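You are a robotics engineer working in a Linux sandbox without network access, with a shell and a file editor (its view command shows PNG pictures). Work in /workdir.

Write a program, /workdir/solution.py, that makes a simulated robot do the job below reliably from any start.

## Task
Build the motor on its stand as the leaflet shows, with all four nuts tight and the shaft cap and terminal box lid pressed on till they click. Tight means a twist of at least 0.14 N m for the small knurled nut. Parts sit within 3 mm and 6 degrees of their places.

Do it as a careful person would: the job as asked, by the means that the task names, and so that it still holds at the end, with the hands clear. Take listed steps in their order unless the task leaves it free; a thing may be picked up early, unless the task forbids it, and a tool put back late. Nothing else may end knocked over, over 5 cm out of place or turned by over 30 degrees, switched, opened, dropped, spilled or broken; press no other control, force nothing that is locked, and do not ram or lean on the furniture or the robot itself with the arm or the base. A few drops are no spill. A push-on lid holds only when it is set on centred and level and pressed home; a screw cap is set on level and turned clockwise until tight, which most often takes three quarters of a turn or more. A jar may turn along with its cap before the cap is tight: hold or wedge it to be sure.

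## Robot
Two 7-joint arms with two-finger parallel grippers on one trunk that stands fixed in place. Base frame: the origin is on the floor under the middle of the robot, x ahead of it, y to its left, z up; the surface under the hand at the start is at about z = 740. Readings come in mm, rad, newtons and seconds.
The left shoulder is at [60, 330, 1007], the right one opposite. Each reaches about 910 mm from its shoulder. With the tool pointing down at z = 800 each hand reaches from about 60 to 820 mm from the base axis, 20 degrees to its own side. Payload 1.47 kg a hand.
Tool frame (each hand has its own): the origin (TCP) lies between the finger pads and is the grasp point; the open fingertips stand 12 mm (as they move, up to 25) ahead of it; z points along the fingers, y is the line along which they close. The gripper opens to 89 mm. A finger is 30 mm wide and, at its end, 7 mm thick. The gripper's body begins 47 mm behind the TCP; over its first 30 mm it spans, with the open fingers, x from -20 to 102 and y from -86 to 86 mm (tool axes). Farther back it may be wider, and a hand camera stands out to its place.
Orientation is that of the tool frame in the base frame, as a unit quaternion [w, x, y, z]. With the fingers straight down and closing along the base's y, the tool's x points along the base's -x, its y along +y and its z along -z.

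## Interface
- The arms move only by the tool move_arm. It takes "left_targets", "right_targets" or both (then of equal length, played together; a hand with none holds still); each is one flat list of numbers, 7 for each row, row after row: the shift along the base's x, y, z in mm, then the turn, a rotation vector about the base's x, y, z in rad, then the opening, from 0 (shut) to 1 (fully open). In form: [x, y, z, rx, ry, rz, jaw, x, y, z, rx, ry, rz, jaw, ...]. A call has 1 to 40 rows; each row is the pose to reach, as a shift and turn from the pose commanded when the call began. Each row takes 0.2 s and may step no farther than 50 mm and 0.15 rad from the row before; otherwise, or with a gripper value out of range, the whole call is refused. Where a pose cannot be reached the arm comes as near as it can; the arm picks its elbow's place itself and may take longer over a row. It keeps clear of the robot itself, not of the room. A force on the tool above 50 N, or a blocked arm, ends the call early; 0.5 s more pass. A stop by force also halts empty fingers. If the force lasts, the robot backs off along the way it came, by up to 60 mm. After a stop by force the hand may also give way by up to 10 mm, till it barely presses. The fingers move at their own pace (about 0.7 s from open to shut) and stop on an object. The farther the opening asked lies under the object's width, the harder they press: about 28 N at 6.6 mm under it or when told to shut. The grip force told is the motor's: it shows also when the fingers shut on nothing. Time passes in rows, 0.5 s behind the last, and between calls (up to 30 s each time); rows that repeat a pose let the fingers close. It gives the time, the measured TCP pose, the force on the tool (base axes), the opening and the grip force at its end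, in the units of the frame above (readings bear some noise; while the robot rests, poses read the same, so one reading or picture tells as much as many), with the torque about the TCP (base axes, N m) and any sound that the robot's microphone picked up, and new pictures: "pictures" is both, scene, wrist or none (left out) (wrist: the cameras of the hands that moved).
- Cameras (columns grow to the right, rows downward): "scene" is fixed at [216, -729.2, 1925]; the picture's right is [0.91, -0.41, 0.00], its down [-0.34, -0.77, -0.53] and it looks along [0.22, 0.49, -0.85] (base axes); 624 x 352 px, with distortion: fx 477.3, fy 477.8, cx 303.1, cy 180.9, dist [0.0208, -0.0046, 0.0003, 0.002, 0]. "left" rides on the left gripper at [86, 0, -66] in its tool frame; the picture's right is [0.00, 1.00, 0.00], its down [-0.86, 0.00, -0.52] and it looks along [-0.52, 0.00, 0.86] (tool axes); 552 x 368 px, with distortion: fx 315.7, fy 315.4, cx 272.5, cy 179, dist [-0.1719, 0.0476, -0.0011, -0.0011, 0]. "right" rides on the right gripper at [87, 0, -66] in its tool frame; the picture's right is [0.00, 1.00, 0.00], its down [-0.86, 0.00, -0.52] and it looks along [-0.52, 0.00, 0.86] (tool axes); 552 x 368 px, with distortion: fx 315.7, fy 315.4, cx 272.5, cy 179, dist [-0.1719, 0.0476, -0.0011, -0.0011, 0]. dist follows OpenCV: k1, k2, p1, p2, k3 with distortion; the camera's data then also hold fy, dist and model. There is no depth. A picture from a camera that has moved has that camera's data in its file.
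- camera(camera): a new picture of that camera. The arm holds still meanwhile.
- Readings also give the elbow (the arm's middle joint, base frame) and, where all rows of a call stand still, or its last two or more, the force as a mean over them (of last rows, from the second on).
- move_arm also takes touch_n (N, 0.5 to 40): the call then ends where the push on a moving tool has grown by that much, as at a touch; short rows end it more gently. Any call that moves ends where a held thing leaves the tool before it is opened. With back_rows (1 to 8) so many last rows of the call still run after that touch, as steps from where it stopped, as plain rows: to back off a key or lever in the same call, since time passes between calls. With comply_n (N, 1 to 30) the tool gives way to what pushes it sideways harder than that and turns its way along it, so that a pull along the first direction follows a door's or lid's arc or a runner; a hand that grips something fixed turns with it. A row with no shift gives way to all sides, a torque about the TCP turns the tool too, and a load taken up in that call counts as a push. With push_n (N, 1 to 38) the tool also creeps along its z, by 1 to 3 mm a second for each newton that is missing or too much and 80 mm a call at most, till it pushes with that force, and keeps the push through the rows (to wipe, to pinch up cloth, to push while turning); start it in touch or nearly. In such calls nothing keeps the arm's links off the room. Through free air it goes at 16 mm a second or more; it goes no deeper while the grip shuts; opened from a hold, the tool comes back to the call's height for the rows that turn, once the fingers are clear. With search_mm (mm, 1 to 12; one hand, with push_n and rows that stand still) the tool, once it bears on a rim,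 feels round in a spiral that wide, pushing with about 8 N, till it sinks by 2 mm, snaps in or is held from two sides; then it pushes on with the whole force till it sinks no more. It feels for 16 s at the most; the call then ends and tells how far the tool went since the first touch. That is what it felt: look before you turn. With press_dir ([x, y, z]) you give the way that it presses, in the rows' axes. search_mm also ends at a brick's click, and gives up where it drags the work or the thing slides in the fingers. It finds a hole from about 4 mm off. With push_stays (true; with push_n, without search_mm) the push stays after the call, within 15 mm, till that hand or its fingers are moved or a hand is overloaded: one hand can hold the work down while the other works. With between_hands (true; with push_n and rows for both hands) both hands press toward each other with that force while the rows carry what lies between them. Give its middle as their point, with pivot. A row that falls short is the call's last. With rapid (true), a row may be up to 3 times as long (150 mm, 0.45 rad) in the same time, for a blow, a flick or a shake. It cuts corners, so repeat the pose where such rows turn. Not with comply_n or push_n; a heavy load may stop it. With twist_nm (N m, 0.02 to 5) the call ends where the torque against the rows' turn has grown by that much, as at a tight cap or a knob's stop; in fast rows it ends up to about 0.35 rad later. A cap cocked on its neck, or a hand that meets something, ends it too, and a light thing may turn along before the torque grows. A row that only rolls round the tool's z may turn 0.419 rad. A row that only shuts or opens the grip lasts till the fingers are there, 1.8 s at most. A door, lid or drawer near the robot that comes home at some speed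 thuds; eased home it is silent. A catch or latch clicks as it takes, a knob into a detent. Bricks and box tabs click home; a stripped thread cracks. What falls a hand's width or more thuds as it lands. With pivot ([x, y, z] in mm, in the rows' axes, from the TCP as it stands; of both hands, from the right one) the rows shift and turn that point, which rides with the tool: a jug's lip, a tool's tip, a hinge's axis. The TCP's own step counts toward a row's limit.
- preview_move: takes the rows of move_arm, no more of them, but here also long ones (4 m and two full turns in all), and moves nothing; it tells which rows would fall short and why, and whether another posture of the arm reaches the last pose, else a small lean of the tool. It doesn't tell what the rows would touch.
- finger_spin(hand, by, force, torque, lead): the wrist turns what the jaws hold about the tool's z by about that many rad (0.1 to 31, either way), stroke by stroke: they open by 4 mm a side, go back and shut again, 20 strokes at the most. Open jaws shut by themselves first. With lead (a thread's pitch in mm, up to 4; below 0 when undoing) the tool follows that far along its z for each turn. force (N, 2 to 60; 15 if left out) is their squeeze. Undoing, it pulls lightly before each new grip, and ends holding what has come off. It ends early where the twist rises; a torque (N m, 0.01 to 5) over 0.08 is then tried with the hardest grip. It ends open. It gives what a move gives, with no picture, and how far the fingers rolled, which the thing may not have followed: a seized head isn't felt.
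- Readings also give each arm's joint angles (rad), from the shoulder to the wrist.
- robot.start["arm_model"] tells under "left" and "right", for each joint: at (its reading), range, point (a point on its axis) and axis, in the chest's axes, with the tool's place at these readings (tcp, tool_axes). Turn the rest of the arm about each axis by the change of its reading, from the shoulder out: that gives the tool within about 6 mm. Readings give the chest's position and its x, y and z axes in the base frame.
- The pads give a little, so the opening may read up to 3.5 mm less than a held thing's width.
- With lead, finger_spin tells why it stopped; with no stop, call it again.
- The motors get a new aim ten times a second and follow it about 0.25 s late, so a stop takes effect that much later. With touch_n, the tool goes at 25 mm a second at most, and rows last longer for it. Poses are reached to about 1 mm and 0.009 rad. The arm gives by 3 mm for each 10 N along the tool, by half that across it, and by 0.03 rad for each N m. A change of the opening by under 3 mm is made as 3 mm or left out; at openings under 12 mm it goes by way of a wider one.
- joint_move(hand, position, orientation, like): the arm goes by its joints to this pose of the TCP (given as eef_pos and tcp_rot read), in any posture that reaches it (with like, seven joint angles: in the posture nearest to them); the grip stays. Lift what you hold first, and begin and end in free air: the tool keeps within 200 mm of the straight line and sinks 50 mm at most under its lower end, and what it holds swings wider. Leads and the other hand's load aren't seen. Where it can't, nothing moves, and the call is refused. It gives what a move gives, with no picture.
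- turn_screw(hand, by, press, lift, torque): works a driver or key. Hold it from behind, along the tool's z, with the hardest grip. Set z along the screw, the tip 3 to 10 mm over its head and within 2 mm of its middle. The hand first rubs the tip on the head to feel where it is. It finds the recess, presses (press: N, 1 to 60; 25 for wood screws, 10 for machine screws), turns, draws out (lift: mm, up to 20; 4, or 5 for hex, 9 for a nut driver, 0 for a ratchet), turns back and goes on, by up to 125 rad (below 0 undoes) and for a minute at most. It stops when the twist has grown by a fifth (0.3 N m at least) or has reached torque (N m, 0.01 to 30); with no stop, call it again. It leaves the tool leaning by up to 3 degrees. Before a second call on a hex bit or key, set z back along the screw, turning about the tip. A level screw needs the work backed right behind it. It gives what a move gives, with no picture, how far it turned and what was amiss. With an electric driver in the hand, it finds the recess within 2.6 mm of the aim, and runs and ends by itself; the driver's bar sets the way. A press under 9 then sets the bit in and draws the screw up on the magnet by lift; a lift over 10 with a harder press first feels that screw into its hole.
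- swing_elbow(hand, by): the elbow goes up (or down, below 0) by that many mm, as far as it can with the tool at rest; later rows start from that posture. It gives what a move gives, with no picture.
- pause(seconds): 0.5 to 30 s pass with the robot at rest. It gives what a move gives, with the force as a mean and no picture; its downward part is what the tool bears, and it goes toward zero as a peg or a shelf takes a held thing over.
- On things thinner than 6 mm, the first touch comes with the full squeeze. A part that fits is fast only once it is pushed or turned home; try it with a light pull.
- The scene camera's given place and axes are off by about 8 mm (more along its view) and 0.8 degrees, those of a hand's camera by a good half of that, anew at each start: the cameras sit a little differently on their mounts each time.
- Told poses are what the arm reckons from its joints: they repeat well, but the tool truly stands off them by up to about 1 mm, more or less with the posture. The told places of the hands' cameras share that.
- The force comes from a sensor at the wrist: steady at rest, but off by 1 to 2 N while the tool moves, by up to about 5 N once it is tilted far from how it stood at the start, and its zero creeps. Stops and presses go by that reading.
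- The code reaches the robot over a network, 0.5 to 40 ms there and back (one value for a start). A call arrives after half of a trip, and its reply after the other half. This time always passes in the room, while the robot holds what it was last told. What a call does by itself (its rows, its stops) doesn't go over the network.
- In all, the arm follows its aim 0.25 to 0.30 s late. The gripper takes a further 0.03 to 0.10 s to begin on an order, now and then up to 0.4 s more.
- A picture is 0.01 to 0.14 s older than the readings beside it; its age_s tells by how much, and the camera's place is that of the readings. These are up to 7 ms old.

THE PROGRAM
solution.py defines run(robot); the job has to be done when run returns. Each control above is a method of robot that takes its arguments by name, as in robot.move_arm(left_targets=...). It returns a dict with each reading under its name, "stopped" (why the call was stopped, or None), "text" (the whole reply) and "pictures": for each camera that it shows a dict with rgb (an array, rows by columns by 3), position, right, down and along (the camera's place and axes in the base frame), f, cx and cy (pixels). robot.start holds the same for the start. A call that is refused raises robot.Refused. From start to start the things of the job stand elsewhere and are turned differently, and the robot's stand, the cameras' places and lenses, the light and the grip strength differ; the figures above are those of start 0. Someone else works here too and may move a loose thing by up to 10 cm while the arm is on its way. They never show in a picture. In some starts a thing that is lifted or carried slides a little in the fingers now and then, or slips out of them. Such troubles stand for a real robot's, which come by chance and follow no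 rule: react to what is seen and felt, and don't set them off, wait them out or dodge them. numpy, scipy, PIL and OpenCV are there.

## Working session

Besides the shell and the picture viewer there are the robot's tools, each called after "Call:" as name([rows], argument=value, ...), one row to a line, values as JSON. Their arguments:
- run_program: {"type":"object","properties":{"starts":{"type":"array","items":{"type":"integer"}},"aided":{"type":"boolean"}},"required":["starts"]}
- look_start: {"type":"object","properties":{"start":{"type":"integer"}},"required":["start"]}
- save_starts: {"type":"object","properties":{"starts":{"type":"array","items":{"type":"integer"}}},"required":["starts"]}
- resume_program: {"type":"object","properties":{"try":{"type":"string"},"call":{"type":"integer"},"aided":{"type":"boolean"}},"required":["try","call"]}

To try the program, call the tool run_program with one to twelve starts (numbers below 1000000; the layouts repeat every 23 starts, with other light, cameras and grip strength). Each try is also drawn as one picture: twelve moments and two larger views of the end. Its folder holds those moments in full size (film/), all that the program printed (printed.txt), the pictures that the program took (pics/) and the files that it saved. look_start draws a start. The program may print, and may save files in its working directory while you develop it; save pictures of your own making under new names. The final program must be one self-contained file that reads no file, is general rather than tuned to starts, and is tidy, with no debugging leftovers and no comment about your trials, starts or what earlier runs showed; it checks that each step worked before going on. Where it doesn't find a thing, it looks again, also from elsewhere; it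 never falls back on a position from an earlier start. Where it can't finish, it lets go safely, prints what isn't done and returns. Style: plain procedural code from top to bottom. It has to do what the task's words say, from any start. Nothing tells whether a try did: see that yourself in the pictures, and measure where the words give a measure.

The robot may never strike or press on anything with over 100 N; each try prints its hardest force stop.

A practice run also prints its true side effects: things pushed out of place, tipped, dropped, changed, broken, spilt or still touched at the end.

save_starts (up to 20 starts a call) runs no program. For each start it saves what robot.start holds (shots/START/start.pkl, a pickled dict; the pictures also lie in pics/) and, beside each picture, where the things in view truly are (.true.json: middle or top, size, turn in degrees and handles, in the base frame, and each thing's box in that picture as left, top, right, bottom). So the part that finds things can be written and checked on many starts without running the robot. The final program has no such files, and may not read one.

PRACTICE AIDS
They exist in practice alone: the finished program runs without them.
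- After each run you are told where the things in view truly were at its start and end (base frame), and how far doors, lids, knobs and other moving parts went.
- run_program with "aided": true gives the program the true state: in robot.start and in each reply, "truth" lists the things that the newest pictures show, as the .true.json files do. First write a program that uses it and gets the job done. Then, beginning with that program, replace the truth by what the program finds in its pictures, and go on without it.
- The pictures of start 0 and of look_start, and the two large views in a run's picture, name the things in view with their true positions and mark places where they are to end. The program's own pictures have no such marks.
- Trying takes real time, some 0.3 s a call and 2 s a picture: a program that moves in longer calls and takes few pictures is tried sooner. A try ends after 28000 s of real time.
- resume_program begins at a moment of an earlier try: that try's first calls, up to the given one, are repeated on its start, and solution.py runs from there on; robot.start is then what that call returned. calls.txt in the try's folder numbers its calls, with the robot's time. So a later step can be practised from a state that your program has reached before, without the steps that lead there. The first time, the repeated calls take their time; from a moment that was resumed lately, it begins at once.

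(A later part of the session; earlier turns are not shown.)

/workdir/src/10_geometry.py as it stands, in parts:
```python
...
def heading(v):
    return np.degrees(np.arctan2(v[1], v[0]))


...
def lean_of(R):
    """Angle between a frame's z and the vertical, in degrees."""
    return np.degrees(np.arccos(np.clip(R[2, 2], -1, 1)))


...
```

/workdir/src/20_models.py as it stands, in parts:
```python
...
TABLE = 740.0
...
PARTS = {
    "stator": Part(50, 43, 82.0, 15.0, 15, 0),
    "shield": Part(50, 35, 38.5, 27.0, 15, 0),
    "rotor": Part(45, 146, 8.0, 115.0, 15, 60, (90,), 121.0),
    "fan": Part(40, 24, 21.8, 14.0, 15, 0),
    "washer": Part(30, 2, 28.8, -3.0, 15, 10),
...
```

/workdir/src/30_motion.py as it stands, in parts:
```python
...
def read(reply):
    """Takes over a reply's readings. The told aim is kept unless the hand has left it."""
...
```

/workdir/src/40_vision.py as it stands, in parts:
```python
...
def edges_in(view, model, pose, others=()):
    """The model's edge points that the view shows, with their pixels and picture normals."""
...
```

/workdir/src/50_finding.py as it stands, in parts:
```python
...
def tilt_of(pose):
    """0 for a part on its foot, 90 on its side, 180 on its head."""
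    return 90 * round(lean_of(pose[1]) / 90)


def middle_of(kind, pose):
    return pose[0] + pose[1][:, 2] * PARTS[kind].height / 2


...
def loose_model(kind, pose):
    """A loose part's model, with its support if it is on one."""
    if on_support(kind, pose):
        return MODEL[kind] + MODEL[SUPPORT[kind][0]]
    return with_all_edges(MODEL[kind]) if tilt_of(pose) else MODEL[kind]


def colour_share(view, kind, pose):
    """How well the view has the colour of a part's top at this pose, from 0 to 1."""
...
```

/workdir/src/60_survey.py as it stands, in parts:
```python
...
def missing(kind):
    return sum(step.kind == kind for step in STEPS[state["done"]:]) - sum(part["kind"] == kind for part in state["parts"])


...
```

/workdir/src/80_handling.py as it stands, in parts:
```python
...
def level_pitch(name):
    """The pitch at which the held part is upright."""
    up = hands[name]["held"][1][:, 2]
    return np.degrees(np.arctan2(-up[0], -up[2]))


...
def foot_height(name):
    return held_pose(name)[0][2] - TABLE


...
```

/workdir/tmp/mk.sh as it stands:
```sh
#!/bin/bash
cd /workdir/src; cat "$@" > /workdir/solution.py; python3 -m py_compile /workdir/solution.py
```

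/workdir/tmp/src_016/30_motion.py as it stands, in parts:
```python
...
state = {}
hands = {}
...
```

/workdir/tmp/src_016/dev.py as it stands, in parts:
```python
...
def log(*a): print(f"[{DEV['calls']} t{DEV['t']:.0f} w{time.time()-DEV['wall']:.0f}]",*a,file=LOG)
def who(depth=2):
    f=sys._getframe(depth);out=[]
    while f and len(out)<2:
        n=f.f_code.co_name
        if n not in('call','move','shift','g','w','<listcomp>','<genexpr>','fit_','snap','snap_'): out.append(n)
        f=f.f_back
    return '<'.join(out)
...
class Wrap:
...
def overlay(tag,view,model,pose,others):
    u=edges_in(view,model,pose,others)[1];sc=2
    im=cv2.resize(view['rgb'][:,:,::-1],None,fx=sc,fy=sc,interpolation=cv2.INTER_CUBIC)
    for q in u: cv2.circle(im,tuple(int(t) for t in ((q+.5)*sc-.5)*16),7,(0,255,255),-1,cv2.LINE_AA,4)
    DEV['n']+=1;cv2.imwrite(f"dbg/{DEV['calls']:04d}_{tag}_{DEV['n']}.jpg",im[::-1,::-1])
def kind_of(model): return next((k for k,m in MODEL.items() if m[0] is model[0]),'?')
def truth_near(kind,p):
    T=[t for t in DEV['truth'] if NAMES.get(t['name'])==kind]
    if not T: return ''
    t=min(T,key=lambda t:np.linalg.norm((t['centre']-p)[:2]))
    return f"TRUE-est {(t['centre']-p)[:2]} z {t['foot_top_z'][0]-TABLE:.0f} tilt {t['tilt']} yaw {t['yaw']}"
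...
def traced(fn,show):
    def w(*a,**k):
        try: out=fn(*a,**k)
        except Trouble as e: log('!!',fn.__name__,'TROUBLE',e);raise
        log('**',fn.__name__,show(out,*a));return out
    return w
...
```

```bash
cd /workdir/src; cat 60_survey.py 70_planning.py
```

```text
# ---------------------------------------------------------------- looking over the table

CELL = 4.0
WHOLE_TABLE = (540, 0), (360, 580)

# Places beside the stand to look at: ahead and to the hand's side of it, the hand's turn against the arm, its pitch.
SURVEYS = [[(-60, 220, 150, -15), (120, 230, 30, -10), (0, 380, 30, -20)],
           [(-180, 60, 200, -25), (-110, 320, 110, -20), (40, 400, 70, -15), (160, 60, 50, -10), (100, 220, 25, -5)]]


def look_at(name, target, distance, turned, pitch):
    """A view of target from about this distance, turn against the arm and pitch, as far as the arm allows."""
    options = []
    for a, b in grid(range(20, 341, 10), range(-30, 26, 5)):
        yaw = bearing(name, target) + SIDE[name] * a
        place = target - tool_axes(yaw, b) @ (CAMERA_PLACE + CAMERA_AXES[:, 2] * distance)
        cost = abs(a - turned) + 3 * abs(b - pitch) + 60 * strain(name, place, yaw, b)
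        options.append((cost + 20 * max(0, TABLE + OVERHEAD - 10 - place[2]), tuple(place), yaw, b))
    _, place, yaw, pitch = min(options)
    make_room(name)
    travel(name, within_reach(name, np.array(place), yaw, pitch), yaw, pitch, FULL_GAP, np.inf)
    return snap(name)


def meet_stand(name):
    """Finds the stand, if it isn't known yet, and calibrates this hand's camera on it. Gives the views taken."""
    for x, y in ((570, 40), (470, -60), (660, 120)):
        views = [look_at(name, np.array([x, y * SIDE[name], TABLE]), 450, 30, -12)]
        score, stand = (1.0, state["stand"]) if "stand" in state else find_stand(views)
        if score < 0.3:
            continue
        for turned, pitch in ((30, -10), (100, 0), (180, 0), (260, 0)):
            views.append(look_at(name, stand[0] + (0, 0, 55), 240, turned, pitch))
        for half_turn in (0, 180):
            hands[name]["mount"] = upright(0, 0, 0)
            found, share = calibrate(name, views, (stand[0], rz(half_turn) @ stand[1]), 2 if "stand" in state else 10)
            if share > 0.5:
                state["stand"] = found
                return views
        state.pop("stand", None)
    raise Trouble("the stand wasn't found")


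def placed_at(step, z=None):
    return compose(state["stand"], upright(step.x, step.y, step.seat if z is None else z))


def motor():
    """Models and poses of the parts that are built in so far."""
    return [(MODEL[step.kind], placed_at(step)) for step in STEPS[:state["done"]]]


def built_things():
    return motor() + [(MODEL["stand"], state["stand"])]


def loose_things(but=None):
    """Models and poses of the loose parts and the empty supports, but for one part with its own support."""
    things = [(loose_model(part["kind"], part["pose"]), part["pose"]) for part in state["parts"] if part is not but]
    return things + [thing for thing in state["supports"] if not but or np.linalg.norm(thing[1][0] - but["pose"][0]) > 8]


def cells_at(plan, points):
    """The values of a plan of the table under these points."""
    index = np.clip(np.rint((points - state["cells"][0, 0])[..., :2] / CELL).astype(int), 0, np.subtract(plan.shape, 1))
    return plan[index[..., 0], index[..., 1]]


def heights_of(things, margin):
    """For each cell of the table's plan, how high these things reach there."""
    cells = state["cells"].reshape(-1, 3)
    heights = np.zeros(len(cells))
    for model, pose in things:
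        near = np.flatnonzero(apart(cells, pose[0]) < 150 + margin)
        for solid in model:
            covered = near[hidden([solid], pose, cells[near] - (0, 0, 30), pose[0] + (0, 0, 1e6), -margin)]
            top = (outline(with_all_edges([solid]), (1e3, 0, 0))[0] @ pose[1][2]).max() + pose[0][2]
            heights[covered] = np.maximum(heights[covered], top - TABLE)
    return heights.reshape(state["cells"].shape[:2])


def map_table(views):
    """Maps how high all else on the table may reach: up to where some view shows the bare table behind.
    Above a hand's width, only the leaflet is left, and that leans back."""
    cells = state["cells"] = plan_points((560, 0), (440, 640), CELL)
    heights, solid = np.zeros(cells.shape[:2]), np.ones(cells.shape[:2], bool)
    for z in range(0, 280, 20):
        solid &= seen_free(views, cells + (0, 0, z), 0) < 0.4
        heights[solid] = z + 20
    heights[ndimage.binary_fill_holes(heights_of(loose_things() + built_things(), 14) > 0)] = 0
    heights = ndimage.grey_opening(heights, 3)
    bare = ndimage.binary_opening(heights == 0, iterations=2)
    table = cv2.fillConvexPoly(np.zeros(bare.shape, np.uint8), cv2.convexHull(cv2.findNonZero(bare.astype(np.uint8))), 1)
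    heights = np.minimum(heights, 90 + 2.5 * CELL * ndimage.distance_transform_edt(heights > 0))
    state.update(bare=bare, others=heights * ndimage.binary_erosion(table, iterations=3))


def is_clear(kind, foot):
    """Whether such a part would fit in here between the things that are known."""
    if (abs((foot - state["stand"][0]) @ state["stand"][1])[:2] < (106, 71)).all():
        return False
    return all(apart(foot, part["pose"][0]) > 0.8 * (PARTS[kind].radius + PARTS[part["kind"]].radius)
               for part in state["parts"])


def note_part(kind, pose):
    state["parts"].append(dict(kind=kind, pose=pose, missed=[]))


def forget_part(part):
    state["parts"] = [other for other in state["parts"] if other is not part]


def missing(kind):
    return sum(step.kind == kind for step in STEPS[state["done"]:]) - sum(part["kind"] == kind for part in state["parts"])


def add_parts(views, centre, half_sizes):
    """Adds to the known parts those that are missing and stand upright in the views."""
    points = plan_points(centre, half_sizes, 2.0)
    free = seen_free(views, points, 0)
    for kind in filter(missing, LOOKS):
        found = []
        for score, foot in [spot for spot in spots_of(views, kind, points, free) if is_clear(kind, spot[1])][:missing(kind) + 2]:
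            fits = [locate(view, kind, upright(*foot), 14, True) for view in best_views(views, kind, foot)[:2]]
            pose, quality = max(fits, key=lambda result: result[1])
            found.append((score * quality, quality, pose))
        for merit, quality, pose in sorted(found, key=lambda result: -result[0]):
            if missing(kind) and quality > 0.36 and merit > (0.08 if kind == "capacitor" else 0.18) and is_clear(kind, pose[0]):
                note_part(kind, pose)


def look_around(name, plan):
    return [look_at(name, state["stand"][0] + (x, y * SIDE[name], 0), 400, turned, pitch) for x, y, turned, pitch in plan]


def take_stock(views):
    add_parts(views, *WHOLE_TABLE)
    map_table(views)


def survey():
    """Finds the stand and the parts; where one is missing, looks again from elsewhere."""
    views = []
    for name in hands:
        views += meet_stand(name) + look_around(name, SURVEYS[0])
    take_stock(views)
    if any(map(missing, PARTS)):
        take_stock(views + [view for name in hands for view in look_around(name, SURVEYS[1])])


def stray_spots(views, kind, centre, half_sizes):
    """Spots, on the table or on what stands there, with a part's colour that no known part explains."""
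    points = plan_points(centre, half_sizes, 2.0)
    floor = ndimage.median_filter(heights_of(built_things() + state["supports"], 0), 3)
    points[..., 2] += cells_at(floor, points)
    size = min(half_height(kind, 90), PARTS[kind].radius)
    colour = plan_of(views, LOOKS[kind][0][0][0], points + (0, 0, min(size * 1.3, PARTS[kind].height)))
    score = mean_under(colour, radii(size, 2.0) <= size) * np.where(points[..., 2] > TABLE, 0.6, 1.0)
    score *= np.where(cells_at(state["bare"], points), 1.0, 0.4) / (1 + apart(points, (*centre[:2], 0)) / 600)
    known = [(loose_model(part["kind"], part["pose"]), part["pose"]) for part in state["parts"]]
    known += [thing for thing in motor() if thing[0] is MODEL[kind]]
    score[cells_at(heights_of(known, 4), points) > 0] = 0
    return [spot for _, spot in peaks_of(score, points, 0.08, 2 * size)]


def has_moved(views, part):
    """Whether views show a part's place, and none of them the part."""
    top = part["pose"][0] + part["pose"][1][:, 2] * LOOKS[part["kind"]][0][0][1]
    views = [view for view in views if seen_at(view, view["image"], top[None])[1][0] > 0.9]
    return bool(views) and all(colour_share(view, part["kind"], part["pose"]) < 0.6 for view in views)


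def review(views, kind, centre, half_sizes):
    """Finds anew the parts that have moved, and looks closely at whatever may be a fallen part of this kind."""
    moved = [part for part in state["parts"] if apart(part["pose"][0], (*centre[:2], 0)) < 150 and has_moved(views, part)]
    for part in moved:
        forget_part(part)
    add_parts(views, centre, half_sizes)
    for spot in stray_spots(views, kind, centre, half_sizes)[:4]:
        if missing(kind):
            name = min(hands, key=lambda name: apart(spot, shoulder(name)))
            pose, quality = identify(look_at(name, spot, 240, 40, -5), kind, spot, 14 + 40 * (kind == "rotor"))
            if quality > 0.4:
                note_part(kind, pose)
    for part in moved:
        if missing(part["kind"]):
            state["parts"].append(part)


def look_near(kind, place):
    name, target = min(hands, key=lambda name: apart(place, shoulder(name))), np.r_[place[:2], TABLE]
    views = [look_at(name, target, 380, turned, pitch) for turned, pitch in ((40, -15), (170, -10))]
    review(views, kind, target, (190, 190))


def look_everywhere(kind):
    review([view for name in hands for plan in SURVEYS for view in look_around(name, plan)], kind, *WHOLE_TABLE)


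# ---------------------------------------------------------------- choosing a hand and its pose

RELAY_COST = 60.0
# The hand slants this far each way with its fingertips on the table: a quarter turn in all.
LEANED_BACK, LEANED_OVER = 30, -60


@lru_cache(maxsize=None)
def hand_points(gap):
    """Points in layers through the fingers, the gripper's body with its camera, and the wrist."""
    side = gap / 2 + 42
    solids = finger_model(gap) + [box(-24, 24, -side, side, 0, -47), box(20, 104, -48, 48, 0, -47)]
    solids += [box(88, 112, -30, 30, 0, -75)]
    solids += [box(-x, x, -y, y, 0, z) for z in (-80, -120, -170, -220) for x, y in ((46, 24), (24, 56))]
    return np.vstack([grid(*[np.linspace(a, b, int((b - a) / 12) + 2) for a, b in (size[0:2], size[2:4])], size[5:])
                      for _, _, size in solids])


def obstacles(things):
    """Two maps of the heights to stay above: with a narrow berth, and with a wide one."""
    heights = np.maximum(state["others"], heights_of(things, 2))
    return [ndimage.maximum_filter(heights + extra * (heights > 0), size) for size, extra in ((3, 4), (9, 12))]


def crowding(points, maps):
    """How deep points lie in the obstacles."""
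    heights = np.maximum(points[:, 2] - TABLE, 0)
    narrow, wide = (np.clip(cells_at(plan, points) - heights, 0, 20).sum() for plan in maps)
    return 12 * np.sqrt(narrow) + np.sqrt(wide)


def carrying_heights(name, poses):
    """How high the TCP has to be, at each pose of a way, for the hand and its part to pass over everything."""
    hand = hands[name]
    rim = outline(with_all_edges(MODEL[hand["kind"]]), (1e3, 0, 0))[0]
    points = np.vstack([hand_points(round(hand["gap"])), rim @ hand["held"][1].T + hand["held"][0]])
    plan = np.maximum(obstacles(loose_things() + built_things())[1], 26) + TABLE + 8
    heights = []
    for pose in poses:
        turned = points @ tool_axes(*pose[3:]).T
        heights.append((cells_at(plan, turned + pose[:3]) - turned[:, 2]).max())
    heights[0], heights[-1] = max(heights[0], poses[0][2]), max(heights[-1], poses[-1][2])
    return heights


def tool_place(tips, yaw, pitch, gap):
    """Where the TCP is when the fingertips are at this place."""
    return tips - tip_reach(gap) * tool_axes(yaw, pitch)[:, 2]


def awkward(name, tips, yaw, pitch, gap, lift, maps):
    """How bad it is to go down to this pose from lift above it."""
    place = tool_place(tips, yaw, pitch, gap)
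    points = hand_points(gap) @ tool_axes(yaw, pitch).T + place
    wrist = place - 247 * tool_axes(yaw, pitch)[:, 2]
    cramped = max(0, 230 - apart(wrist, shoulder(name))) + max(0, 240 - wrist[0]) if abs(pitch) > 20 else 0
    return 8 * strain(name, place + (0, 0, lift), yaw, pitch) + crowding(points, maps) + cramped


def turning(name, place, yaw):
    """A small cost for turning the wrist from where it is."""
    hand = hands[name]
    return abs(yaw - bearing(name, place) - hand["yaw"] + bearing(name, hand["p"])) / 30


def way_in(name, step, pitch, maps):
    """How awkward it is for this hand to set the step's part in, and its best yaw for that."""
    part = PARTS[step.kind]
    low = step.seat + 6 * (step.kind == "nut")
    tips = placed_at(step, low + part.tips)[0]
    yaws = [wrist_yaw(name, tips, heading(state["stand"][1][:, 0]) + yaw) for yaw in step.yaws]
    yaws = yaws or [bearing(name, tips) + 184 * SIDE[name] + STROKE / 2]
    return min((awkward(name, tips, yaw, pitch, part.width + 7, step.hover - low, maps) + turning(name, tips, yaw), yaw)
               for yaw in yaws)


def open_gap(kind):
    return min(PARTS[kind].width + 10, FULL_GAP)


def grip_tips(kind, pose, yaw, pitch):
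    """Where the fingertips go to take a loose part. Slanted, they hold it nearer to their lower corner."""
    size, axes = PARTS[kind], tool_axes(yaw, pitch)
    tips = pose[0] + (pose[1][:, 2] * size.waist + 5 * axes[:, 2] if tilt_of(pose) else (0, 0, size.tips))
    if on_support(kind, pose):
        return tips
    slope = abs(axes[2, 0])
    lowest = spot_under(kind, pose)[2] + 15 * slope + (-1.5 if kind == "washer" else 0.8)
    if slope > 0.05:
        tips = tips + axes[:, 0] * np.sign(axes[2, 0]) * np.clip((lowest - tips[2]) / slope, 0, 9)
    return np.r_[tips[:2], max(tips[2], lowest)]


def grips_for(kind, pose):
    """The yaws and pitches that suit a part, each with the cost of its slant. A fallen part is taken
    so slanted that a quarter turn of the hand rights it, or else straight, to be laid elsewhere first."""
    if tilt_of(pose) == 180:
        return [(yaw, pitch, 100 * (pitch == 0)) for yaw in ANY for pitch in (LEANED_OVER, LEANED_BACK, 0)]
    if tilt_of(pose) == 90:
        top = heading(pose[1][:, 2])
        grips = [(top, LEANED_OVER, 0), (top + 180, LEANED_BACK, 30)]
        return grips if kind == "rotor" else grips + [(top, 0, 100), (top + 180, 0, 100)]
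    yaws = QUARTERS if kind in SQUARE else ANY
    if kind == "washer" and on_support(kind, pose):
        yaws = 80, 90, 100, 260, 270, 280
    return [(heading(pose[1][:, 0]) + yaw, pitch, 1.5 * abs(pitch)) for yaw in yaws for pitch in range(-20, 21, 5)]


def grasp_cost(name, kind, pose, yaw, pitch, maps):
    tips = grip_tips(kind, pose, yaw, pitch)
    distance = np.linalg.norm(tips - shoulder(name))
    return awkward(name, tips, yaw, pitch, open_gap(kind), 55, maps) + turning(name, tips, yaw) + distance / 50


def plan_grasp(part, step):
    """The hand, yaw and pitch to take a part with, and whether that hand can set it in so."""
    kind, pose = part["kind"], part["pose"]
    at_stand, at_part = obstacles(loose_things(part)), obstacles(loose_things(part) + built_things())
    relay = {"rotor": np.inf, "washer": 5 * RELAY_COST}.get(kind, RELAY_COST)
    options = []
    for name in hands:
        setting = {}
        for yaw, pitch, slant in grips_for(kind, pose):
            level = pitch + 90 * np.sign(-pitch) if tilt_of(pose) else pitch
            if level not in setting:
                fits = abs(level) <= PARTS[kind].pitch and (kind == "rotor" or not tilt_of(pose))
                setting[level] = way_in(name, step, level, at_stand)[0] if fits else np.inf
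            yaw = wrist_yaw(name, pose[0], yaw)
            missed = sum(abs(wrap(yaw - other, 180)) < 25 for other in part["missed"])
            cost = grasp_cost(name, kind, pose, yaw, pitch, at_part) + slant + 40 * missed + min(setting[level], relay)
            options.append((cost, name, yaw, pitch, setting[level] <= relay))
    return min(options)[1:]


def free_spots(name, step, maps):
    """(cost, spot) for spots on the table that this hand reaches, and the hand that is to set the part in."""
    at_stand = obstacles(loose_things())
    setter = min(hands, key=lambda other: way_in(other, step, 0, at_stand)[0] - 20 * (other == name))
    cells = state["cells"]
    room = ndimage.distance_transform_edt((maps[0] == 0) & state["bare"]) * CELL - PARTS[step.kind].radius
    cost = 400 / np.clip(room, 0.1, 70) + apart(cells, hands[name]["p"]) / 150
    for other in (name, setter):
        cost += np.maximum(abs(apart(cells, shoulder(other)) - 490) - 170, 0)
        cost += np.maximum(-SIDE[other] * cells[..., 1] - 220, 0)
    return [(-score, spot) for score, spot in peaks_of(-cost, cells, -np.inf, 15)[:6]]


def plan_set_down(name, step, pitch):
    """The pose in which to put the held part aside, so that it can be taken again, and the hand's yaw for that."""
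    kind, held = step.kind, hands[name]["held"]
    maps = obstacles(loose_things() + built_things())
    if kind == "rotor":
        spots = [(0, pose[0]) for model, pose in state["supports"] if model is MODEL["rotor holder"]][-1:]
    else:
        spots = free_spots(name, step, maps)
    options = []
    for cost, spot in spots:
        for yaw in (wrist_yaw(name, spot, yaw) for yaw in ANY):
            axes = tool_axes(yaw, pitch)
            tilt = tilt_of((spot, axes @ held[1]))
            pose = resting(kind, spot, tilt, heading((axes @ held[1])[:, 2 if tilt == 90 else 0]))
            tips = pose[0] - axes @ held[0] + tip_reach(PARTS[kind].width) * axes[:, 2]
            total = cost + awkward(name, tips, yaw, pitch, open_gap(kind), 55, maps) + turning(name, spot, yaw)
            if tilt == 90:
                total += min(grasp_cost(name, kind, pose, wrist_yaw(name, spot, a), b, maps) + slant
                             for a, b, slant in grips_for(kind, pose)[:2])
            options.append((total, yaw, pose))
    _, yaw, pose = min(options, key=lambda option: option[0])
    return pose, yaw
```

```bash
cd /workdir/src; cat 80_handling.py 90_job.py dev.py; cat ../tmp/lg.py ../tmp/sumlog.py ../tmp/rep.py ../tmp/plan.py
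```

```text
# ---------------------------------------------------------------- taking the parts

def approach(step):
    """Brings a hand over the step's part, and looks until the part lies where the hand expects it."""
    kind = step.kind
    for _ in range(7):
        if not any(part["kind"] == kind for part in state["parts"]):
            look_everywhere(kind)
        parts = [part for part in state["parts"] if part["kind"] == kind]
        if not parts:
            break
        part = min(parts, key=lambda part: apart(part["pose"][0], state["stand"][0]) + 200 * len(part["missed"]))
        if not parts[-1]["missed"] and parts[-1].get("put aside"):
            part = parts[-1]
        name, yaw, pitch, direct = plan_grasp(part, step)
        make_room(name)
        gap, spot = open_gap(kind) if kind == "stator" else 60, spot_under(kind, part["pose"])
        above = np.r_[grip_tips(kind, part["pose"], yaw, pitch)[:2], spot[2] + height_of(part) + 32 + abs(pitch) / 4]
        travel(name, within_reach(name, tool_place(above, yaw, pitch, gap), yaw, pitch), yaw, pitch, gap)
        pose, quality = identify(snap(name), kind, spot, 12, part["pose"])
        if quality < 0.25:
            forget_part(part)
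            look_near(kind, spot)
            continue
        off, turned = np.linalg.norm(pose[0] - part["pose"][0]), np.degrees(turn_vector(pose[1] @ part["pose"][1].T))
        part["pose"] = pose
        if off < 5 and np.linalg.norm(turned) < 8:
            return part, name, yaw + turned[2], pitch, direct
    raise Trouble("the %s wasn't found" % kind)


def height_of(part):
    return 2 * half_height(part["kind"], tilt_of(part["pose"]))


def grasp(name, part, yaw, pitch):
    """Goes down round a loose part by touch, grips it and lifts it."""
    hand, kind, pose = hands[name], part["kind"], part["pose"]
    size, spot = PARTS[kind], spot_under(kind, pose)
    tips = grip_tips(kind, pose, yaw, pitch)
    place = tool_place(tips, yaw, pitch, size.width)
    move(name, gap=open_gap(kind))
    settle(name, place + (0, 0, spot[2] + height_of(part) + 10 + abs(pitch) / 4 - tips[2]), yaw, pitch)
    if not move(name, [(place, yaw, pitch)], touch_n=6)["stopped"] and hand["p"][2] > place[2] + 1:
        move(name, [(place, yaw, pitch)], touch_n=6)
    part["missed"].append(yaw)
    if hand["p"][2] > place[2] + 3:
        rise(name, 40)
        look_near(kind, spot)
        raise Trouble("the fingers met something beside the %s" % kind)
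    move(name, gap=size.width - size.squeeze, rest=2)
    if not -4 < hand["gap"] - size.width < 2.2:
        raise Trouble("the fingers didn't get hold of the %s" % kind)
    place, axes = compose(invert((hand["p"], hand["R"])), pose)
    hand.update(held=(place * (1, 0, 1), axes), kind=kind)
    forget_part(part)
    if on_support(kind, pose):
        state["supports"].append((MODEL[SUPPORT[kind][0]], pose))
    rise(name, 55 if kind == "rotor" else 25)


def level_pitch(name):
    """The pitch at which the held part is upright."""
    up = hands[name]["held"][1][:, 2]
    return np.degrees(np.arctan2(-up[0], -up[2]))


def place_for(name, foot, yaw, pitch):
    """Where the TCP is when the held part's foot is at this place."""
    return foot - tool_axes(yaw, pitch) @ hands[name]["held"][0]


def foot_height(name):
    return held_pose(name)[0][2] - TABLE


def lower(name, z, push):
    """Lowers the held part till its foot is at z or meets something. Gives the height that it got to."""
    check_hold(name, shift(name, (0, 0, z - foot_height(name)), touch_n=push, step=4))
    return foot_height(name)


def open_fingers(name):
    move(name, gap=hands[name]["gap"] + 8, rest=2)


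def set_down(name, step):
    """Puts the held part aside, to be taken again: upright if the hand can slant so far, else on its side."""
    level = level_pitch(name)
    pitches = [level + turned for turned in (0, -90, 90, -180, 180)]
    pitch = next(pitch for pitch in pitches if LEANED_OVER - 3 < pitch < LEANED_BACK + 3)
    pose, yaw = plan_set_down(name, step, pitch)
    above, z = 55 if step.kind == "rotor" else 30, pose[0][2] - TABLE
    travel(name, place_for(name, pose[0] + (0, 0, above), yaw, pitch), yaw, pitch)
    settle(name, place_for(name, pose[0] + (0, 0, above - 4), yaw, pitch), yaw, pitch)
    if lower(name, z - 12, 4) > z + 24:
        raise Trouble("the %s can't be put down" % step.kind)
    open_fingers(name)
    hands[name]["held"] = None
    note_part(step.kind, pose)
    state["parts"][-1]["put aside"] = True
    rise(name, above + 10)


# ---------------------------------------------------------------- setting the parts in

def measure_hold(name, view):
    """Finds the part in the fingers anew: where it was gripped, or else slid down and swung round."""
    hand = hands[name]
    kind, level = hand["kind"], rz(hand["yaw"])
    model, pivot, square, long = MODEL[kind], PARTS[kind].tips + 3, kind in SQUARE, kind == "rotor"
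    expected = compose(view["tool"], hand["held"])
    pose, share = fit([view], model, expected, (0.1 if long else 0.7, 0.3, 0.1, 0, 0, square), (), level, pivot)
    swings = np.arange(-45, 46) if long else np.arange(-24, 25, 12)
    slid = search(view, model, expected, grid([0], [0], np.arange(-15, 5, 0.5), [0], swings, [0]), level, pivot)
    slid, slid_share = fit([view], model, slid, (0.2, 0.3, 1, 0, 0.5, square), (), level, pivot)
    if slid_share > share + 0.2 - 0.06 * apart(pose[0], expected[0]):
        pose = slid
    hand["held"] = compose(invert(view["tool"]), pose)
    if not long and lean_of(expected[1].T @ pose[1]) > 6:
        raise Trouble("the %s has swung round in the fingers" % kind)


def follow_stand(view, others):
    """Fits the stand's pose anew, for this hand and posture. Gives the share of its edges that were found."""
    steps = np.arange(-4, 4.1)
    crept = search(view, MODEL["stand"], state["stand"], grid(steps, steps, [0], [0], [0], steps / 2), others=others)
    (stand, share), (crept, crept_share) = (fit([view], MODEL["stand"], pose, (1, 1, 0, 0, 0, 0.5), others)
                                            for pose in (state["stand"], crept))
    state["stand"] = crept if crept_share > share + 0.08 else stand
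    return max(share, crept_share)


def line_up(name, step):
    """Brings the held part over its place, looks at both, and lines them up."""
    hand = hands[name]
    for _ in range(3):
        pitch = level_pitch(name)
        yaw = way_in(name, step, pitch, obstacles(loose_things()))[1]
        travel(name, place_for(name, placed_at(step, step.hover + 3)[0], yaw, pitch), yaw, pitch)
        view = snap(name)
        measure_hold(name, view)
        follow_stand(view, motor() + [(MODEL[step.kind], held_pose(name))])
        if abs(level_pitch(name) - pitch) < 6:
            break
    if step.kind in SQUARE:
        yaw = hand["yaw"] + wrap(heading(state["stand"][1][:, 0]) - heading(held_pose(name)[1][:, 0]), 90)
    if step.kind == "rotor":
        pitch = level_pitch(name)
    settle(name, place_for(name, placed_at(step, step.hover - 4)[0], yaw, pitch), yaw, pitch)


def feel_in(name, step, sidestep):
    """Lowers the held part by touch. Where it meets a rim, tries again sidestep mm to each side."""
    hand = hands[name]
    middle = hand["p"]
    for angle in range(0, 420 if sidestep else 1, 60):
        if angle:
            rise(name, 5)
            aside = np.r_[middle[:2], hand["p"][2]] + rz(angle) @ (sidestep, 0, 0)
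            settle(name, aside, hand["yaw"], hand["pitch"])
        if lower(name, step.seat - 4, step.push) < step.caught or state["fast"]:
            return True
    return False


def press_home(name, step):
    """Pushes a part that is in the rest of its way. False if it ought to click and doesn't."""
    if step.kind not in FASTENED:
        if foot_height(name) > step.seat + 2:
            lower(name, step.seat - 6, 2 * step.push)
        return True
    for push in (12, 20, 28):
        if not state["fast"]:
            lower(name, step.seat - 10, push)
    return state["fast"]


def start_thread(name, step):
    """Gives the nut its first turn under a light push. True if it then holds against a pull."""
    check_hold(name, roll(name, -STROKE, push_n=4))
    start = foot_height(name)
    check_hold(name, shift(name, (0, 0, 8), touch_n=6, step=1))
    return foot_height(name) < min(start + 2.5, step.caught + 1.5)


def screw_down(name, step):
    """Runs the nut down its stud stroke by stroke, and tightens it."""
    hand, width = hands[name], PARTS["nut"].width
    for stroke in range(11):
        roll(name, STROKE, before=width + 8.5)
        if stroke == 0:
            settle(name, tool_place(placed_at(step, 123.5)[0], 0, 0, width), hand["yaw"], 0)
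        if roll(name, -STROKE, before=width - 3.6, twist_nm=0.08)["stopped"]:
            break
    for torque in (0.22, 0.22, 0.18):
        if "torque" in (call("finger_spin", hand=name, by=6.0, lead=1.0, torque=torque)["stopped"] or ""):
            state["fast"] = True
            break
    hand["jaw"] = hand["gap"] / FULL_GAP


def set_in(name, step):
    """Lowers the held part into its place, makes it fast and lets go of it."""
    for sidestep in (0, 0, 1.6, 3.0):
        line_up(name, step)
        if feel_in(name, step, sidestep) and (start_thread if step.kind == "nut" else press_home)(name, step):
            release(name)
            if step.kind == "nut":
                screw_down(name, step)
            open_fingers(name)
            return
        rise(name, step.hover - foot_height(name))
    raise Trouble("the %s doesn't go in" % step.kind)


def find_in_place(name, step):
    """Looks at the step's place from above. Gives the part's pose there, if any, and whether that is its seat."""
    hand, part, model = hands[name], PARTS[step.kind], MODEL[step.kind]
    tips = placed_at(step, max(step.hover + part.tips, step.seat + part.height + 25))[0]
    travel(name, within_reach(name, tool_place(tips, hand["yaw"], hand["pitch"], hand["gap"]), hand["yaw"], hand["pitch"]),
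           hand["yaw"], hand["pitch"])
    view, goal, others, square = snap(name), placed_at(step), built_things(), step.kind in SQUARE
    follow_stand(view, motor() + [(model, goal)])
    goal = placed_at(step)
    share = fit([view], model, goal, (0.5, 0.5, 0.3, 0, 0, 2 * square), others)[1]
    aside = np.arange(-6, 7, 1.5) if step.hover < 100 else [0]
    pose = search(view, model, goal, grid(aside, aside, np.arange(2, step.hover - step.seat, 0.7), [0], [0], [0]),
                  others=others)
    pose, high_share = fit([view], model, pose, (0.3, 0.3, 2, 3, 3, 2 * square), others)
    if high_share > max(share + 0.15, 0.6 if step.kind == "washer" else 0.4) and pose[0][2] > goal[0][2] + 3:
        return pose, False
    return (goal, True) if share > 0.25 or step.kind == "washer" else (None, False)


def draw_stand_near():
    """Where the far studs are out of reach, slides the stand a little toward an arm, by its box or its cup."""
    stand = state["stand"]
    places = [placed_at(step, step.hover + PARTS[step.kind].tips + 28)[0] for step in STEPS if not PARTS[step.kind].pitch]
    beyond = max(min(stretch(name, place, 0, 0) for name in hands) for place in places) - REACH
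    if beyond < 3:
        return
    name = min(hands, key=lambda name: apart(stand[0], shoulder(name)))
    maps = obstacles(loose_things())
    base = grid(np.linspace(-100, 100, 41), np.linspace(-65, 65, 27), [0]) @ stand[1].T + stand[0]
    inward = unit((shoulder(name) - stand[0]) * (1, 1, 0))
    ways = [length * rz(angle) @ inward for length, angle in grid(range(6, 41, 2), range(-30, 31, 10))]
    way = min(ways, key=lambda way: 10 * abs(beyond + 8 - way @ inward) + crowding(base + way, [maps[0], 0 * maps[0]]))
    handle = min(STEPS[-2:], key=lambda step: apart(placed_at(step)[0], shoulder(name)))
    yaw = wrist_yaw(name, stand[0], heading(stand[0] - placed_at(handle)[0]))
    make_room(name)
    travel(name, tool_place(placed_at(handle, 100)[0], yaw, 0, 40), yaw, 0, 56)
    follow_stand(snap(name), ())
    settle(name, tool_place(placed_at(handle, 84)[0], yaw, 0, 40), yaw, 0)
    if not shift(name, (0, 0, -25), touch_n=8)["stopped"]:
        move(name, gap=25, rest=2)
        start = hands[name]["p"]
        shift(name, way, touch_n=35, step=4)
        state["stand"] = state["stand"][0] + (hands[name]["p"] - start) * (1, 1, 0), state["stand"][1]
        move(name, gap=56, rest=2)
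    rise(name, 45)
    for _ in range(2):
        follow_stand(snap(name), ())


# ---------------------------------------------------------------- the job

def free_hands(step):
    """After something went wrong: puts a held part aside, and draws empty fingers up and out."""
    for name, hand in hands.items():
        if hand["held"]:
            set_down(name, step)
        elif hand["p"][2] < TABLE + OVERHEAD - 20:
            open_fingers(name)
            rise(name, 50)


def follow_up(step):
    """Sees to a part that has left a hand, on purpose or not. True if it sits fast in its place."""
    name, place = state["released"]
    pose, seated = find_in_place(name, step) if apart(place, placed_at(step)[0]) < 10 else (None, False)
    if seated and (state["fast"] or step.kind not in FASTENED):
        return True
    state["fast"] = False
    if pose and step.kind == "nut":
        yaw = way_in(name, step, 0, obstacles(loose_things()))[1] - STROKE
        travel(name, tool_place(placed_at(step, 145)[0], yaw, 0, 30), yaw, 0, 30)
        screw_down(name, step)
        open_fingers(name)
        return False
    state["released"] = None
    if pose:
        note_part(step.kind, (pose[0], rz(heading(pose[1][:, 0]))))
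    else:
        look_near(step.kind, place)
    return False


def bring(step):
    """Takes the step's part to its place, or else to where it can be taken better."""
    part, name, yaw, pitch, direct = approach(step)
    grasp(name, part, yaw, pitch)
    if direct:
        set_in(name, step)
    else:
        set_down(name, step)


def do_step(step):
    state.update(released=None, fast=False)
    troubles, pending = [], False
    for _ in range(24):
        try:
            if pending:
                free_hands(step)
            pending = False
            if not state["released"]:
                bring(step)
            elif follow_up(step):
                return
        except Trouble as trouble:
            troubles.append(trouble)
            pending = True
            if len(troubles) > 8 or str(troubles).count("wasn't found") > 1:
                raise
    raise Trouble("the %s didn't get into its place" % step.kind)


def begin(robot):
    state.clear()
    state.update(robot=robot, done=0, parts=[], supports=[], fast=False)
    for name in ("right", "left"):
        hands[name] = dict(offset=np.zeros(3), aim=tool_axes(0, 0), yaw=0.0, pitch=0.0, jaw=1.0, held=None,
                           mount=upright(0, 0, 0))
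    read(robot.start)
    for name in hands:
        unwind(name)
    survey()
    draw_stand_near()


def run(robot):
    try:
        begin(robot)
        for step in STEPS[state["done"]:]:
            do_step(step)
            state["done"] += 1
    except (Trouble, robot.Refused) as trouble:
        print("Not done: %s (%s)." % (", ".join(step.kind for step in STEPS[state["done"]:]), trouble))
        with suppress(Trouble, robot.Refused):
            free_hands(STEPS[state["done"]])
    for name in hands:
        with suppress(Trouble, robot.Refused):
            park(name)


# ---- development hooks
import pickle, os, sys, time, glob, traceback
np.set_printoptions(suppress=True, precision=1, linewidth=200)
cv2.setNumThreads(1)
DEV=dict(calls=0,truth=[],t=0.,wall=time.time(),n=0)
NAMES={'motor flange stand':'stand','preload washer':'washer','ball bearing':'bearing','fan motor stator':'stator','cage rotor':'rotor','brass spacer':'spacer','rear end shield':'shield','shaft seal':'seal','cooling fan':'fan','run capacitor':'capacitor','small knurled nut':'nut','terminal box lid':'lid','shaft cap':'cap'}
LOG=open('log.txt','w',buffering=1);os.makedirs('dbg',exist_ok=True)
def log(*a): print(f"[{DEV['calls']} t{DEV['t']:.0f} w{time.time()-DEV['wall']:.0f}]",*a,file=LOG)
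def who(depth=2):
    f=sys._getframe(depth);out=[]
    while f and len(out)<2:
        n=f.f_code.co_name
        if n not in('call','move','shift','g','w','<listcomp>','<genexpr>','fit_','snap','snap_'): out.append(n)
        f=f.f_back
    return '<'.join(out)
def extra(r):
    return ' | '.join(l for l in r['text'].split('\n') if not any(k in l for k in('_eef_pos','_tcp_rot','_joint angles','_elbow','chest','_force:','_ft_torque','_finger_gap','joints allow','time_s','mean force')))[:260]
class Wrap:
    def __init__(s, robot): s.r=robot; s.start=robot.start; s.Refused=robot.Refused
    def __getattr__(s, k):
        f=getattr(s.r,k)
        def g(**kw):
            try: r=f(**kw)
            except Exception as e: log('REFUSED',k,who(1),e);raise
            DEV['calls']+=1;DEV['t']=r.get('time_s',DEV['t'])
            if r.get('truth'): DEV['truth']=r['truth']
            if k!='camera':
                n=kw.get('hand') or ('left' if 'left_targets' in kw else 'right');p=np.array(r[n+'_eef_pos']);gap=r[n+'_finger_gap']
                read(r);log(n[0].upper(),who(1),k if k!='move_arm' else len(kw[n+'_targets'])//7,'p',p,f"tip {p[2]-TABLE-tip_reach(gap):.1f} yaw {hands[n]['yaw']:.0f}/{hands[n]['pitch']:.0f} gap {gap} {r[n+'_gripper_force']:.0f}N F",np.array(r[n+'_force']),'T',r[n+'_ft_torque'],'j1,7',np.array(r[n+'_joint angles'])[[0,6]],extra(r))
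            return r
        return g
def overlay(tag,view,model,pose,others):
    u=edges_in(view,model,pose,others)[1];sc=2
    im=cv2.resize(view['rgb'][:,:,::-1],None,fx=sc,fy=sc,interpolation=cv2.INTER_CUBIC)
    for q in u: cv2.circle(im,tuple(int(t) for t in ((q+.5)*sc-.5)*16),7,(0,255,255),-1,cv2.LINE_AA,4)
    DEV['n']+=1;cv2.imwrite(f"dbg/{DEV['calls']:04d}_{tag}_{DEV['n']}.jpg",im[::-1,::-1])
def kind_of(model): return next((k for k,m in MODEL.items() if m[0] is model[0]),'?')
def truth_near(kind,p):
    T=[t for t in DEV['truth'] if NAMES.get(t['name'])==kind]
    if not T: return ''
    t=min(T,key=lambda t:np.linalg.norm((t['centre']-p)[:2]))
    return f"TRUE-est {(t['centre']-p)[:2]} z {t['foot_top_z'][0]-TABLE:.0f} tilt {t['tilt']} yaw {t['yaw']}"
_fit=fit
def fit_(views,model,pose,spread,others=(),*a,**k):
    out,share=_fit(views,model,pose,spread,others,*a,**k);w=who(1);kind=kind_of(model)
    if 'add_parts' not in w:
        v=views[0];off=np.array([2.1,0,0])*(kind=='stand')
        log(f"  fit {w} {kind} q {share:.2f} n {len(edges_in(v,model,out,others)[0])} moved(tool)",(out[0]-pose[0])@v['tool'][1],f"z {out[0][2]-TABLE:.1f} lean {lean_of(out[1]):.1f} yaw {heading(out[1][:,0]):.1f} at",out[0][:2],'intool',compose(invert(v['tool']),out)[0] if 'hold' in w else '',f"col {colour_share(v,kind,out,others):.2f}" if kind in LOOKS else '',truth_near(kind,out[0]+out[1]@off))
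        overlay(w.split('<')[0]+'_'+kind,v,model,out,others)
    return out,share
fit=fit_
_snap=snap
def snap_(name):
    v=_snap(name);h=hands[name]
    pickle.dump(dict(view={k:x for k,x in v.items() if k not in('rgb','image')},png=cv2.imencode('.png',v['rgb'])[1],hand=h,truth=DEV['truth'],who=who(1),
        state={k:state.get(k) for k in('stand','done','parts','supports')}),open(f"dbg/{DEV['calls']:04d}.pkl",'wb'))
    return v
snap=snap_
def traced(fn,show):
    def w(*a,**k):
        try: out=fn(*a,**k)
        except Trouble as e: log('!!',fn.__name__,'TROUBLE',e);raise
        log('**',fn.__name__,show(out,*a));return out
    return w
plan_grasp=traced(plan_grasp,lambda o,p,s:f"{p['kind']} {p['pose'][0]} -> {o[0]} {o[1]:.0f} {o[2]} {o[3]}")
plan_set_down=traced(plan_set_down,lambda o,*a:o)
calibrate=traced(calibrate,lambda o,n,*a:f"{n} {o[0][0]} {heading(o[0][1][:,0]):.1f} q {o[1]:.2f} {hands[n]['mount'][0]}")
find_stand=traced(find_stand,lambda o,*a:round(o[0],2))
add_parts=traced(add_parts,lambda o,*a:' '.join(f"{p['kind']}{p['pose'][0][:2].round()}" for p in state['parts'])+' MISSING '+str([k for k in PARTS if missing(k)]))
is_seated=traced(is_seated,lambda o,n,s:f"{s.kind} {o}")
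measure_hold=traced(measure_hold,lambda o,*a:f"slid {o:.1f}")
lower=traced(lower,lambda o,n,z,f:f"{hands[n]['kind']} foot {o:.1f}")
approach=traced(approach,lambda *a:'');grasp=traced(grasp,lambda *a:'');set_in=traced(set_in,lambda *a:'');set_down=traced(set_down,lambda *a:'');recover=traced(recover,lambda *a:'')
_do_step=do_step
def do_step(step):
    pickle.dump(dict(hands=hands,state={k:v for k,v in state.items() if k!='robot'},calls=DEV['calls']),open(f"ck_{DEV['t']:.1f}.pkl",'wb'))
    log('=== STEP',state['done'],step.kind);_do_step(step)
_begin=begin
def begin(robot):
    if robot.start['time_s']<1: return _begin(robot)
    start=os.getcwd().split('_start')[-1]
    d=pickle.load(open(sorted(glob.glob(f"/workdir/runs/*_start{start}/ck_{robot.start['time_s']:.1f}.pkl"))[0],'rb'))
    hands.update(d['hands']);state.update(d['state'],robot=robot);DEV.update(calls=d['calls'],t=robot.start['time_s']);read(robot.start)
_run=run
def run(robot):
    try: _run(Wrap(robot))
    except Exception: log(traceback.format_exc());print('CRASH',traceback.format_exc()[-200:])
    log('END',state.get('done'))
import sys,re,glob
run,start,a,b=sys.argv[1],sys.argv[2],int(sys.argv[3]),int(sys.argv[4])
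flt=sys.argv[5] if len(sys.argv)>5 else None
for l in open(glob.glob(f'/workdir/runs/{run}_start{start}')[0]+'/log.txt'):
    m=re.match(r'\[(\d+) t\d+ w\d+\]',l)
    if not m:
        print(l.rstrip()[:200]);continue
    if not a<=int(m.group(1))<=b: continue
    if flt and not re.search(flt,l): continue
    l=m.group(1)+l[m.end():].rstrip()
    l=re.sub(r' T \[.*?\] j1,7 \[.*?\]','',l); l=re.sub(r'\s+',' ',l).replace('[ ','[').replace(' ]',']')
    l=l.replace('the force on the tool changed by as much as was asked','TOUCH').replace('moved(tool)','mv').replace('intool col','col').replace('<do_step','')
    l=re.sub(r'; the commanded pose now li.*','',l);l=re.sub(r'stopped in row (\d+) \(\w+ hand\):',r'@\1',l)
    if 'add_parts' in l: l=l.split()[0]+' add_parts MISSING'+l.split('MISSING')[1]
    print(l[:210])
import sys,re,glob
for d in sorted(glob.glob(f'/workdir/runs/{sys.argv[1]}_start*')):
    out=[];seen=set()
    for l in open(d+'/log.txt'):
        c=re.match(r'\[(\d+)',l);c=c.group(1) if c else ''
        if '=== STEP' in l: out.append('|'+l.split()[-1][:4])
        elif 'TROUBLE' in l:
            t=l.split('TROUBLE')[1].strip().replace('the ','').replace(' in fingers','').replace("hand didn't get to where it was sent","short");out.append(f'[{c} {t}]')
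        elif 'is_seated' in l and 'False' in l: out.append(f'({c} unseated)')
        elif 'look_at' in l and 'STEP' not in l and out and out[-1]!='L': out.append('L')
        elif 'plan_grasp' in l and l.strip().endswith('False'): out.append('relay')
        elif 'Traceback' in l or 'REFUSED' in l: out.append('CRASH '+l[:80])
        elif ' END ' in l: out.append(l.strip())
        if 'heard' in l and 'snap' not in l: out.append(f"<{c} {l.split('heard')[1].strip()[:20]}>")
    print(d.split('start')[-1],' '.join(out))
from ds import *
np.set_printoptions(suppress=True,precision=2,linewidth=200)
g=lib(sorted(glob.glob('/workdir/src/[0-9]*.py')));globals().update({k:v for k,v in g.items() if not k.startswith('__')})
def restore(f):
    d=pickle.load(open(f,'rb'));v=d['view'];v['rgb']=cv2.imdecode(d['png'],1);v['image']=cv2.GaussianBlur(v['rgb'].astype(np.float32),(0,0),0.6)
    hands[v['name']]=d['hand'];state.update(d['state']);return v,d
from ds import *
np.set_printoptions(suppress=True,precision=1,linewidth=170)
g=lib(sorted(glob.glob('/workdir/src/[0-9]*.py')));globals().update({k:v for k,v in g.items() if not k.startswith('__')})
M=pickle.load(open('/workdir/tmp/mounts.pkl','rb'))
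for i in map(int,sys.argv[1:]):
    r=RUNS[i];V,T=load(g,r);S=M[r]['S'];t0=time.time()
    state.update({"done":0,"parts":[],"supports":[],"hand points":{},"stand":S})
    for n in SIDE: hands[n].update(mount=M[r][n],p=np.array([400,SIDE[n]*420,1060.]),yaw=50*SIDE[n],pitch=0,held=None)
    take_stock(V);t1=time.time();txt=''
    H=obstacles(loose_things()+[(MODEL['stand'],S)])[0]
    im=cv2.applyColorMap(np.clip(H*1.2,0,255).astype(np.uint8),cv2.COLORMAP_TURBO)[::-1,::-1];cv2.imwrite(f'h{i}.png',cv2.resize(im,None,fx=2,fy=2,interpolation=cv2.INTER_NEAREST))
    if i==3: state['stand']=(S[0]+38*unit((shoulder('left')-S[0])*(1,1,0)),S[1])
    for step in STEPS:
        part=[p for p in state['parts'] if p['kind']==step.kind][0]
        n,y,p,d=plan_grasp(part,step)
        c=awkward(n,grip_tips(part,p),y,p,open_gap(step.kind),55,obstacles(loose_things(part)+motor()+[(MODEL['stand'],state['stand'])]))
        w=way_in(n,step,p,obstacles(loose_things(part)))
        state['parts']=[q for q in state['parts'] if q is not part]
        txt+=f" {step.kind[:4]} {n[0]}{SIDE[n]*(y-bearing(n,part['pose'][0])):.0f}"+(f"/{p}" if p else '')+(f" c{c:.0f}" if c>5 else '')+(f" in{w[0]:.0f}" if w[0]>11 else '')+('' if d else f" RELAY{plan_set_down(n,step,p)[0][:2]}")+';'
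        state['done']+=1
    print(r[-2:],round(t1-t0),round(time.time()-t1),txt,flush=True)
```

```bash
cd /workdir/src; python3 - <<'E'
s=open('dev.py').read()
a=s.index("_fit=fit");b=s.index("_snap=snap")
s=s[:a]+'''def show_pose(kind,v,out,pose):
    off=np.array([2.1,0,0])*(kind=='stand')
    return f"mv {(out[0]-pose[0])@v['tool'][1]} z {out[0][2]-TABLE:.1f} lean {lean_of(out[1]):.1f} yaw {heading(out[1][:,0]):.1f} at {out[0][:2]} "+truth_near(kind,(middle_of(kind,out) if kind in PARTS else out[0])+out[1]@off)
_fit=fit
def fit_(views,model,pose,spread,others=(),*a,**k):
    out,share=_fit(views,model,pose,spread,others,*a,**k);w=who(1);kind=kind_of(model)
    if 'slide_to_fit' not in w:
        v=views[0]
        log(f"  fit {w} {kind} q {share:.2f} n {len(edges_in(v,model,out,others)[0])}",show_pose(kind,v,out,pose))
        if 'follow_stand' not in w: overlay(w.split('<')[0]+'_'+kind,v,model,out,others)
    return out,share
fit=fit_
_identify=identify
def identify(view,kind,spot,within,expected=None):
    out,q=_identify(view,kind,spot,within,expected)
    log(f"  identify {kind} q {q:.2f} col {colour_share(view,kind,out):.2f}",show_pose(kind,view,out,expected or (spot,None)))
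    overlay('identify_'+kind,view,loose_model(kind,out),out,());return out,q
'''+s[b:]
s=s.replace("state={k:state.get(k) for k in('stand','done','parts','supports')})","state={k:state.get(k) for k in('stand','done','parts','supports','fast','released')})")
a=s.index("plan_set_down=traced");b=s.index("_do_step=do_step")
s=s[:a]+'''plan_set_down=traced(plan_set_down,lambda o,*a:f"{o[0][0]} tilt {tilt_of(o[0])} yaw {o[1]:.0f}")
calibrate=traced(calibrate,lambda o,n,*a:f"{n} {o[0][0]} {heading(o[0][1][:,0]):.1f} q {o[1]:.2f} {hands[n]['mount'][0]}")
find_stand=traced(find_stand,lambda o,*a:round(o[0],2))
add_parts=traced(add_parts,lambda o,*a:' '.join(f"{p['kind']}{p['pose'][0][:2].round()}" for p in state['parts'])+' MISSING '+str([k for k in PARTS if missing(k)]))
find_in_place=traced(find_in_place,lambda o,n,s:f"{s.kind} {o[0] and round(o[0][0][2]-TABLE,1)} {o[1]} fast {state['fast']}")
measure_hold=traced(measure_hold,lambda o,n,v:f"held {hands[n]['held'][0]} level {level_pitch(n):.1f}")
stray_spots=traced(stray_spots,lambda o,v,k,*a:f"{k} {[list(np.round(q)) for q in o[:5]]}")
lower=traced(lower,lambda o,n,z,f:f"{hands[n]['kind']} foot {o:.1f}")
start_thread=traced(start_thread,lambda o,n,s:f"{o} foot {foot_height(n):.1f}")
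for _n in 'approach grasp set_in set_down free_hands follow_up look_near look_everywhere'.split(): globals()[_n]=traced(globals()[_n],lambda *a:'')
if os.path.exists('/workdir/tmp/inject.py'): exec(open('/workdir/tmp/inject.py').read())
'''+s[b:]
s=s.replace("    log('END',state.get('done'))","    log('END',state.get('done'))")
open('dev.py','w').write(s)
t=open('../tmp/sumlog.py').read()
t=t.replace("elif 'is_seated' in l and 'False' in l","elif '** find_in_place' in l and ' False fast' in l")
t=t.replace("        elif 'plan_grasp'","        elif '** start_thread False' in l: out.append(f'({c} nothread)')\n        elif 'unwind' in l and 'begin' not in l: out.append('U')\n        elif 'plan_grasp'")
open('../tmp/sumlog.py','w').write(t)
E
../tmp/mk.sh [0-9]*.py dev.py; cat ../tmp/ds.py; cat > ../tmp/undef.py <<'E'
import ast,sys,builtins,symtable
src=open(sys.argv[1]).read()
top=symtable.symtable(src,'x','exec')
defined={s.get_name() for s in top.get_symbols() if s.is_assigned() or s.is_imported() or s.is_namespace()}
used=set()
def walk(t):
    for s in t.get_symbols():
        if s.is_referenced() and (s.is_global() or t is top):
            used.add(s.get_name())
            if s.get_name() not in defined and not hasattr(builtins,s.get_name()): print('UNDEFINED',s.get_name(),'in',t.get_name(),t.get_lineno())
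        elif t is not top and s.is_local() and not s.is_referenced() and s.get_name() not in('_','.0') and not any(s.get_name() in [x.get_name() for x in c.get_symbols()] for c in t.get_children()):
            print('unused local',s.get_name(),'in',t.get_name(),t.get_lineno())
    for c in t.get_children(): walk(c)
walk(top)
print('unused globals',defined-used)
for i,l in enumerate(src.split('\n')):
    if len(l)>120: print('long',i+1,len(l),end='; ')
E
cat [0-9]*.py > /tmp/clean.py; python3 ../tmp/undef.py /tmp/clean.py
```

```text
import pickle,glob,json,sys,numpy as np,cv2,time
sys.path.insert(0,'/workdir/tmp')
def lib(files):
    g={};exec(''.join(open(f).read() for f in files),g);return g
NAMES={'motor flange stand':'stand','preload washer':'washer','ball bearing':'bearing','fan motor stator':'stator','cage rotor':'rotor','brass spacer':'spacer','rear end shield':'shield','shaft seal':'seal','cooling fan':'fan','run capacitor':'capacitor','small knurled nut':'nut','terminal box lid':'lid','shaft cap':'cap','washer rest':'washer rest','rotor holder':'rotor holder','short stepped mandrel':'mandrel','leaflet':'leaflet'}
def load(g,run):
    L=pickle.load(open(run+'/log.pkl','rb'));H=g['hands'];V=[];T={}
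    for n in('left','right'): H[n]=dict(offset=np.zeros(3),told=np.zeros(3),gap=88.8,mount=(np.zeros(3),np.eye(3)))
    for e in L:
        for t in e['truth'] or []: T[(t['name'],tuple(t['centre']))]=t
        if e['name']=='scene': continue
        H[e['name']]['gap']=e['gap'];v=g['make_view'](e['pic'],e['name']);v['tag']=e['tag'];V.append(v)
    return V,[dict(t,kind=NAMES.get(t['name'],t['name'])) for t in T.values()]
RUNS=sorted(glob.glob('/workdir/runs/014_start*'))
unused local spot in identify 830
unused local but in loose_things 909
unused local part in forget_part 962
unused local name in look_around 985
unused local top in has_moved 1019
unused local heights in obstacles 1071
unused local level in set_down 1310
unused globals {'run'}
long 636 121; long 912 121; long 945 121; long 967 122; long 976 129; long 981 128; long 986 122; long 1028 122; long 1444 123; long 1462 122; 
```

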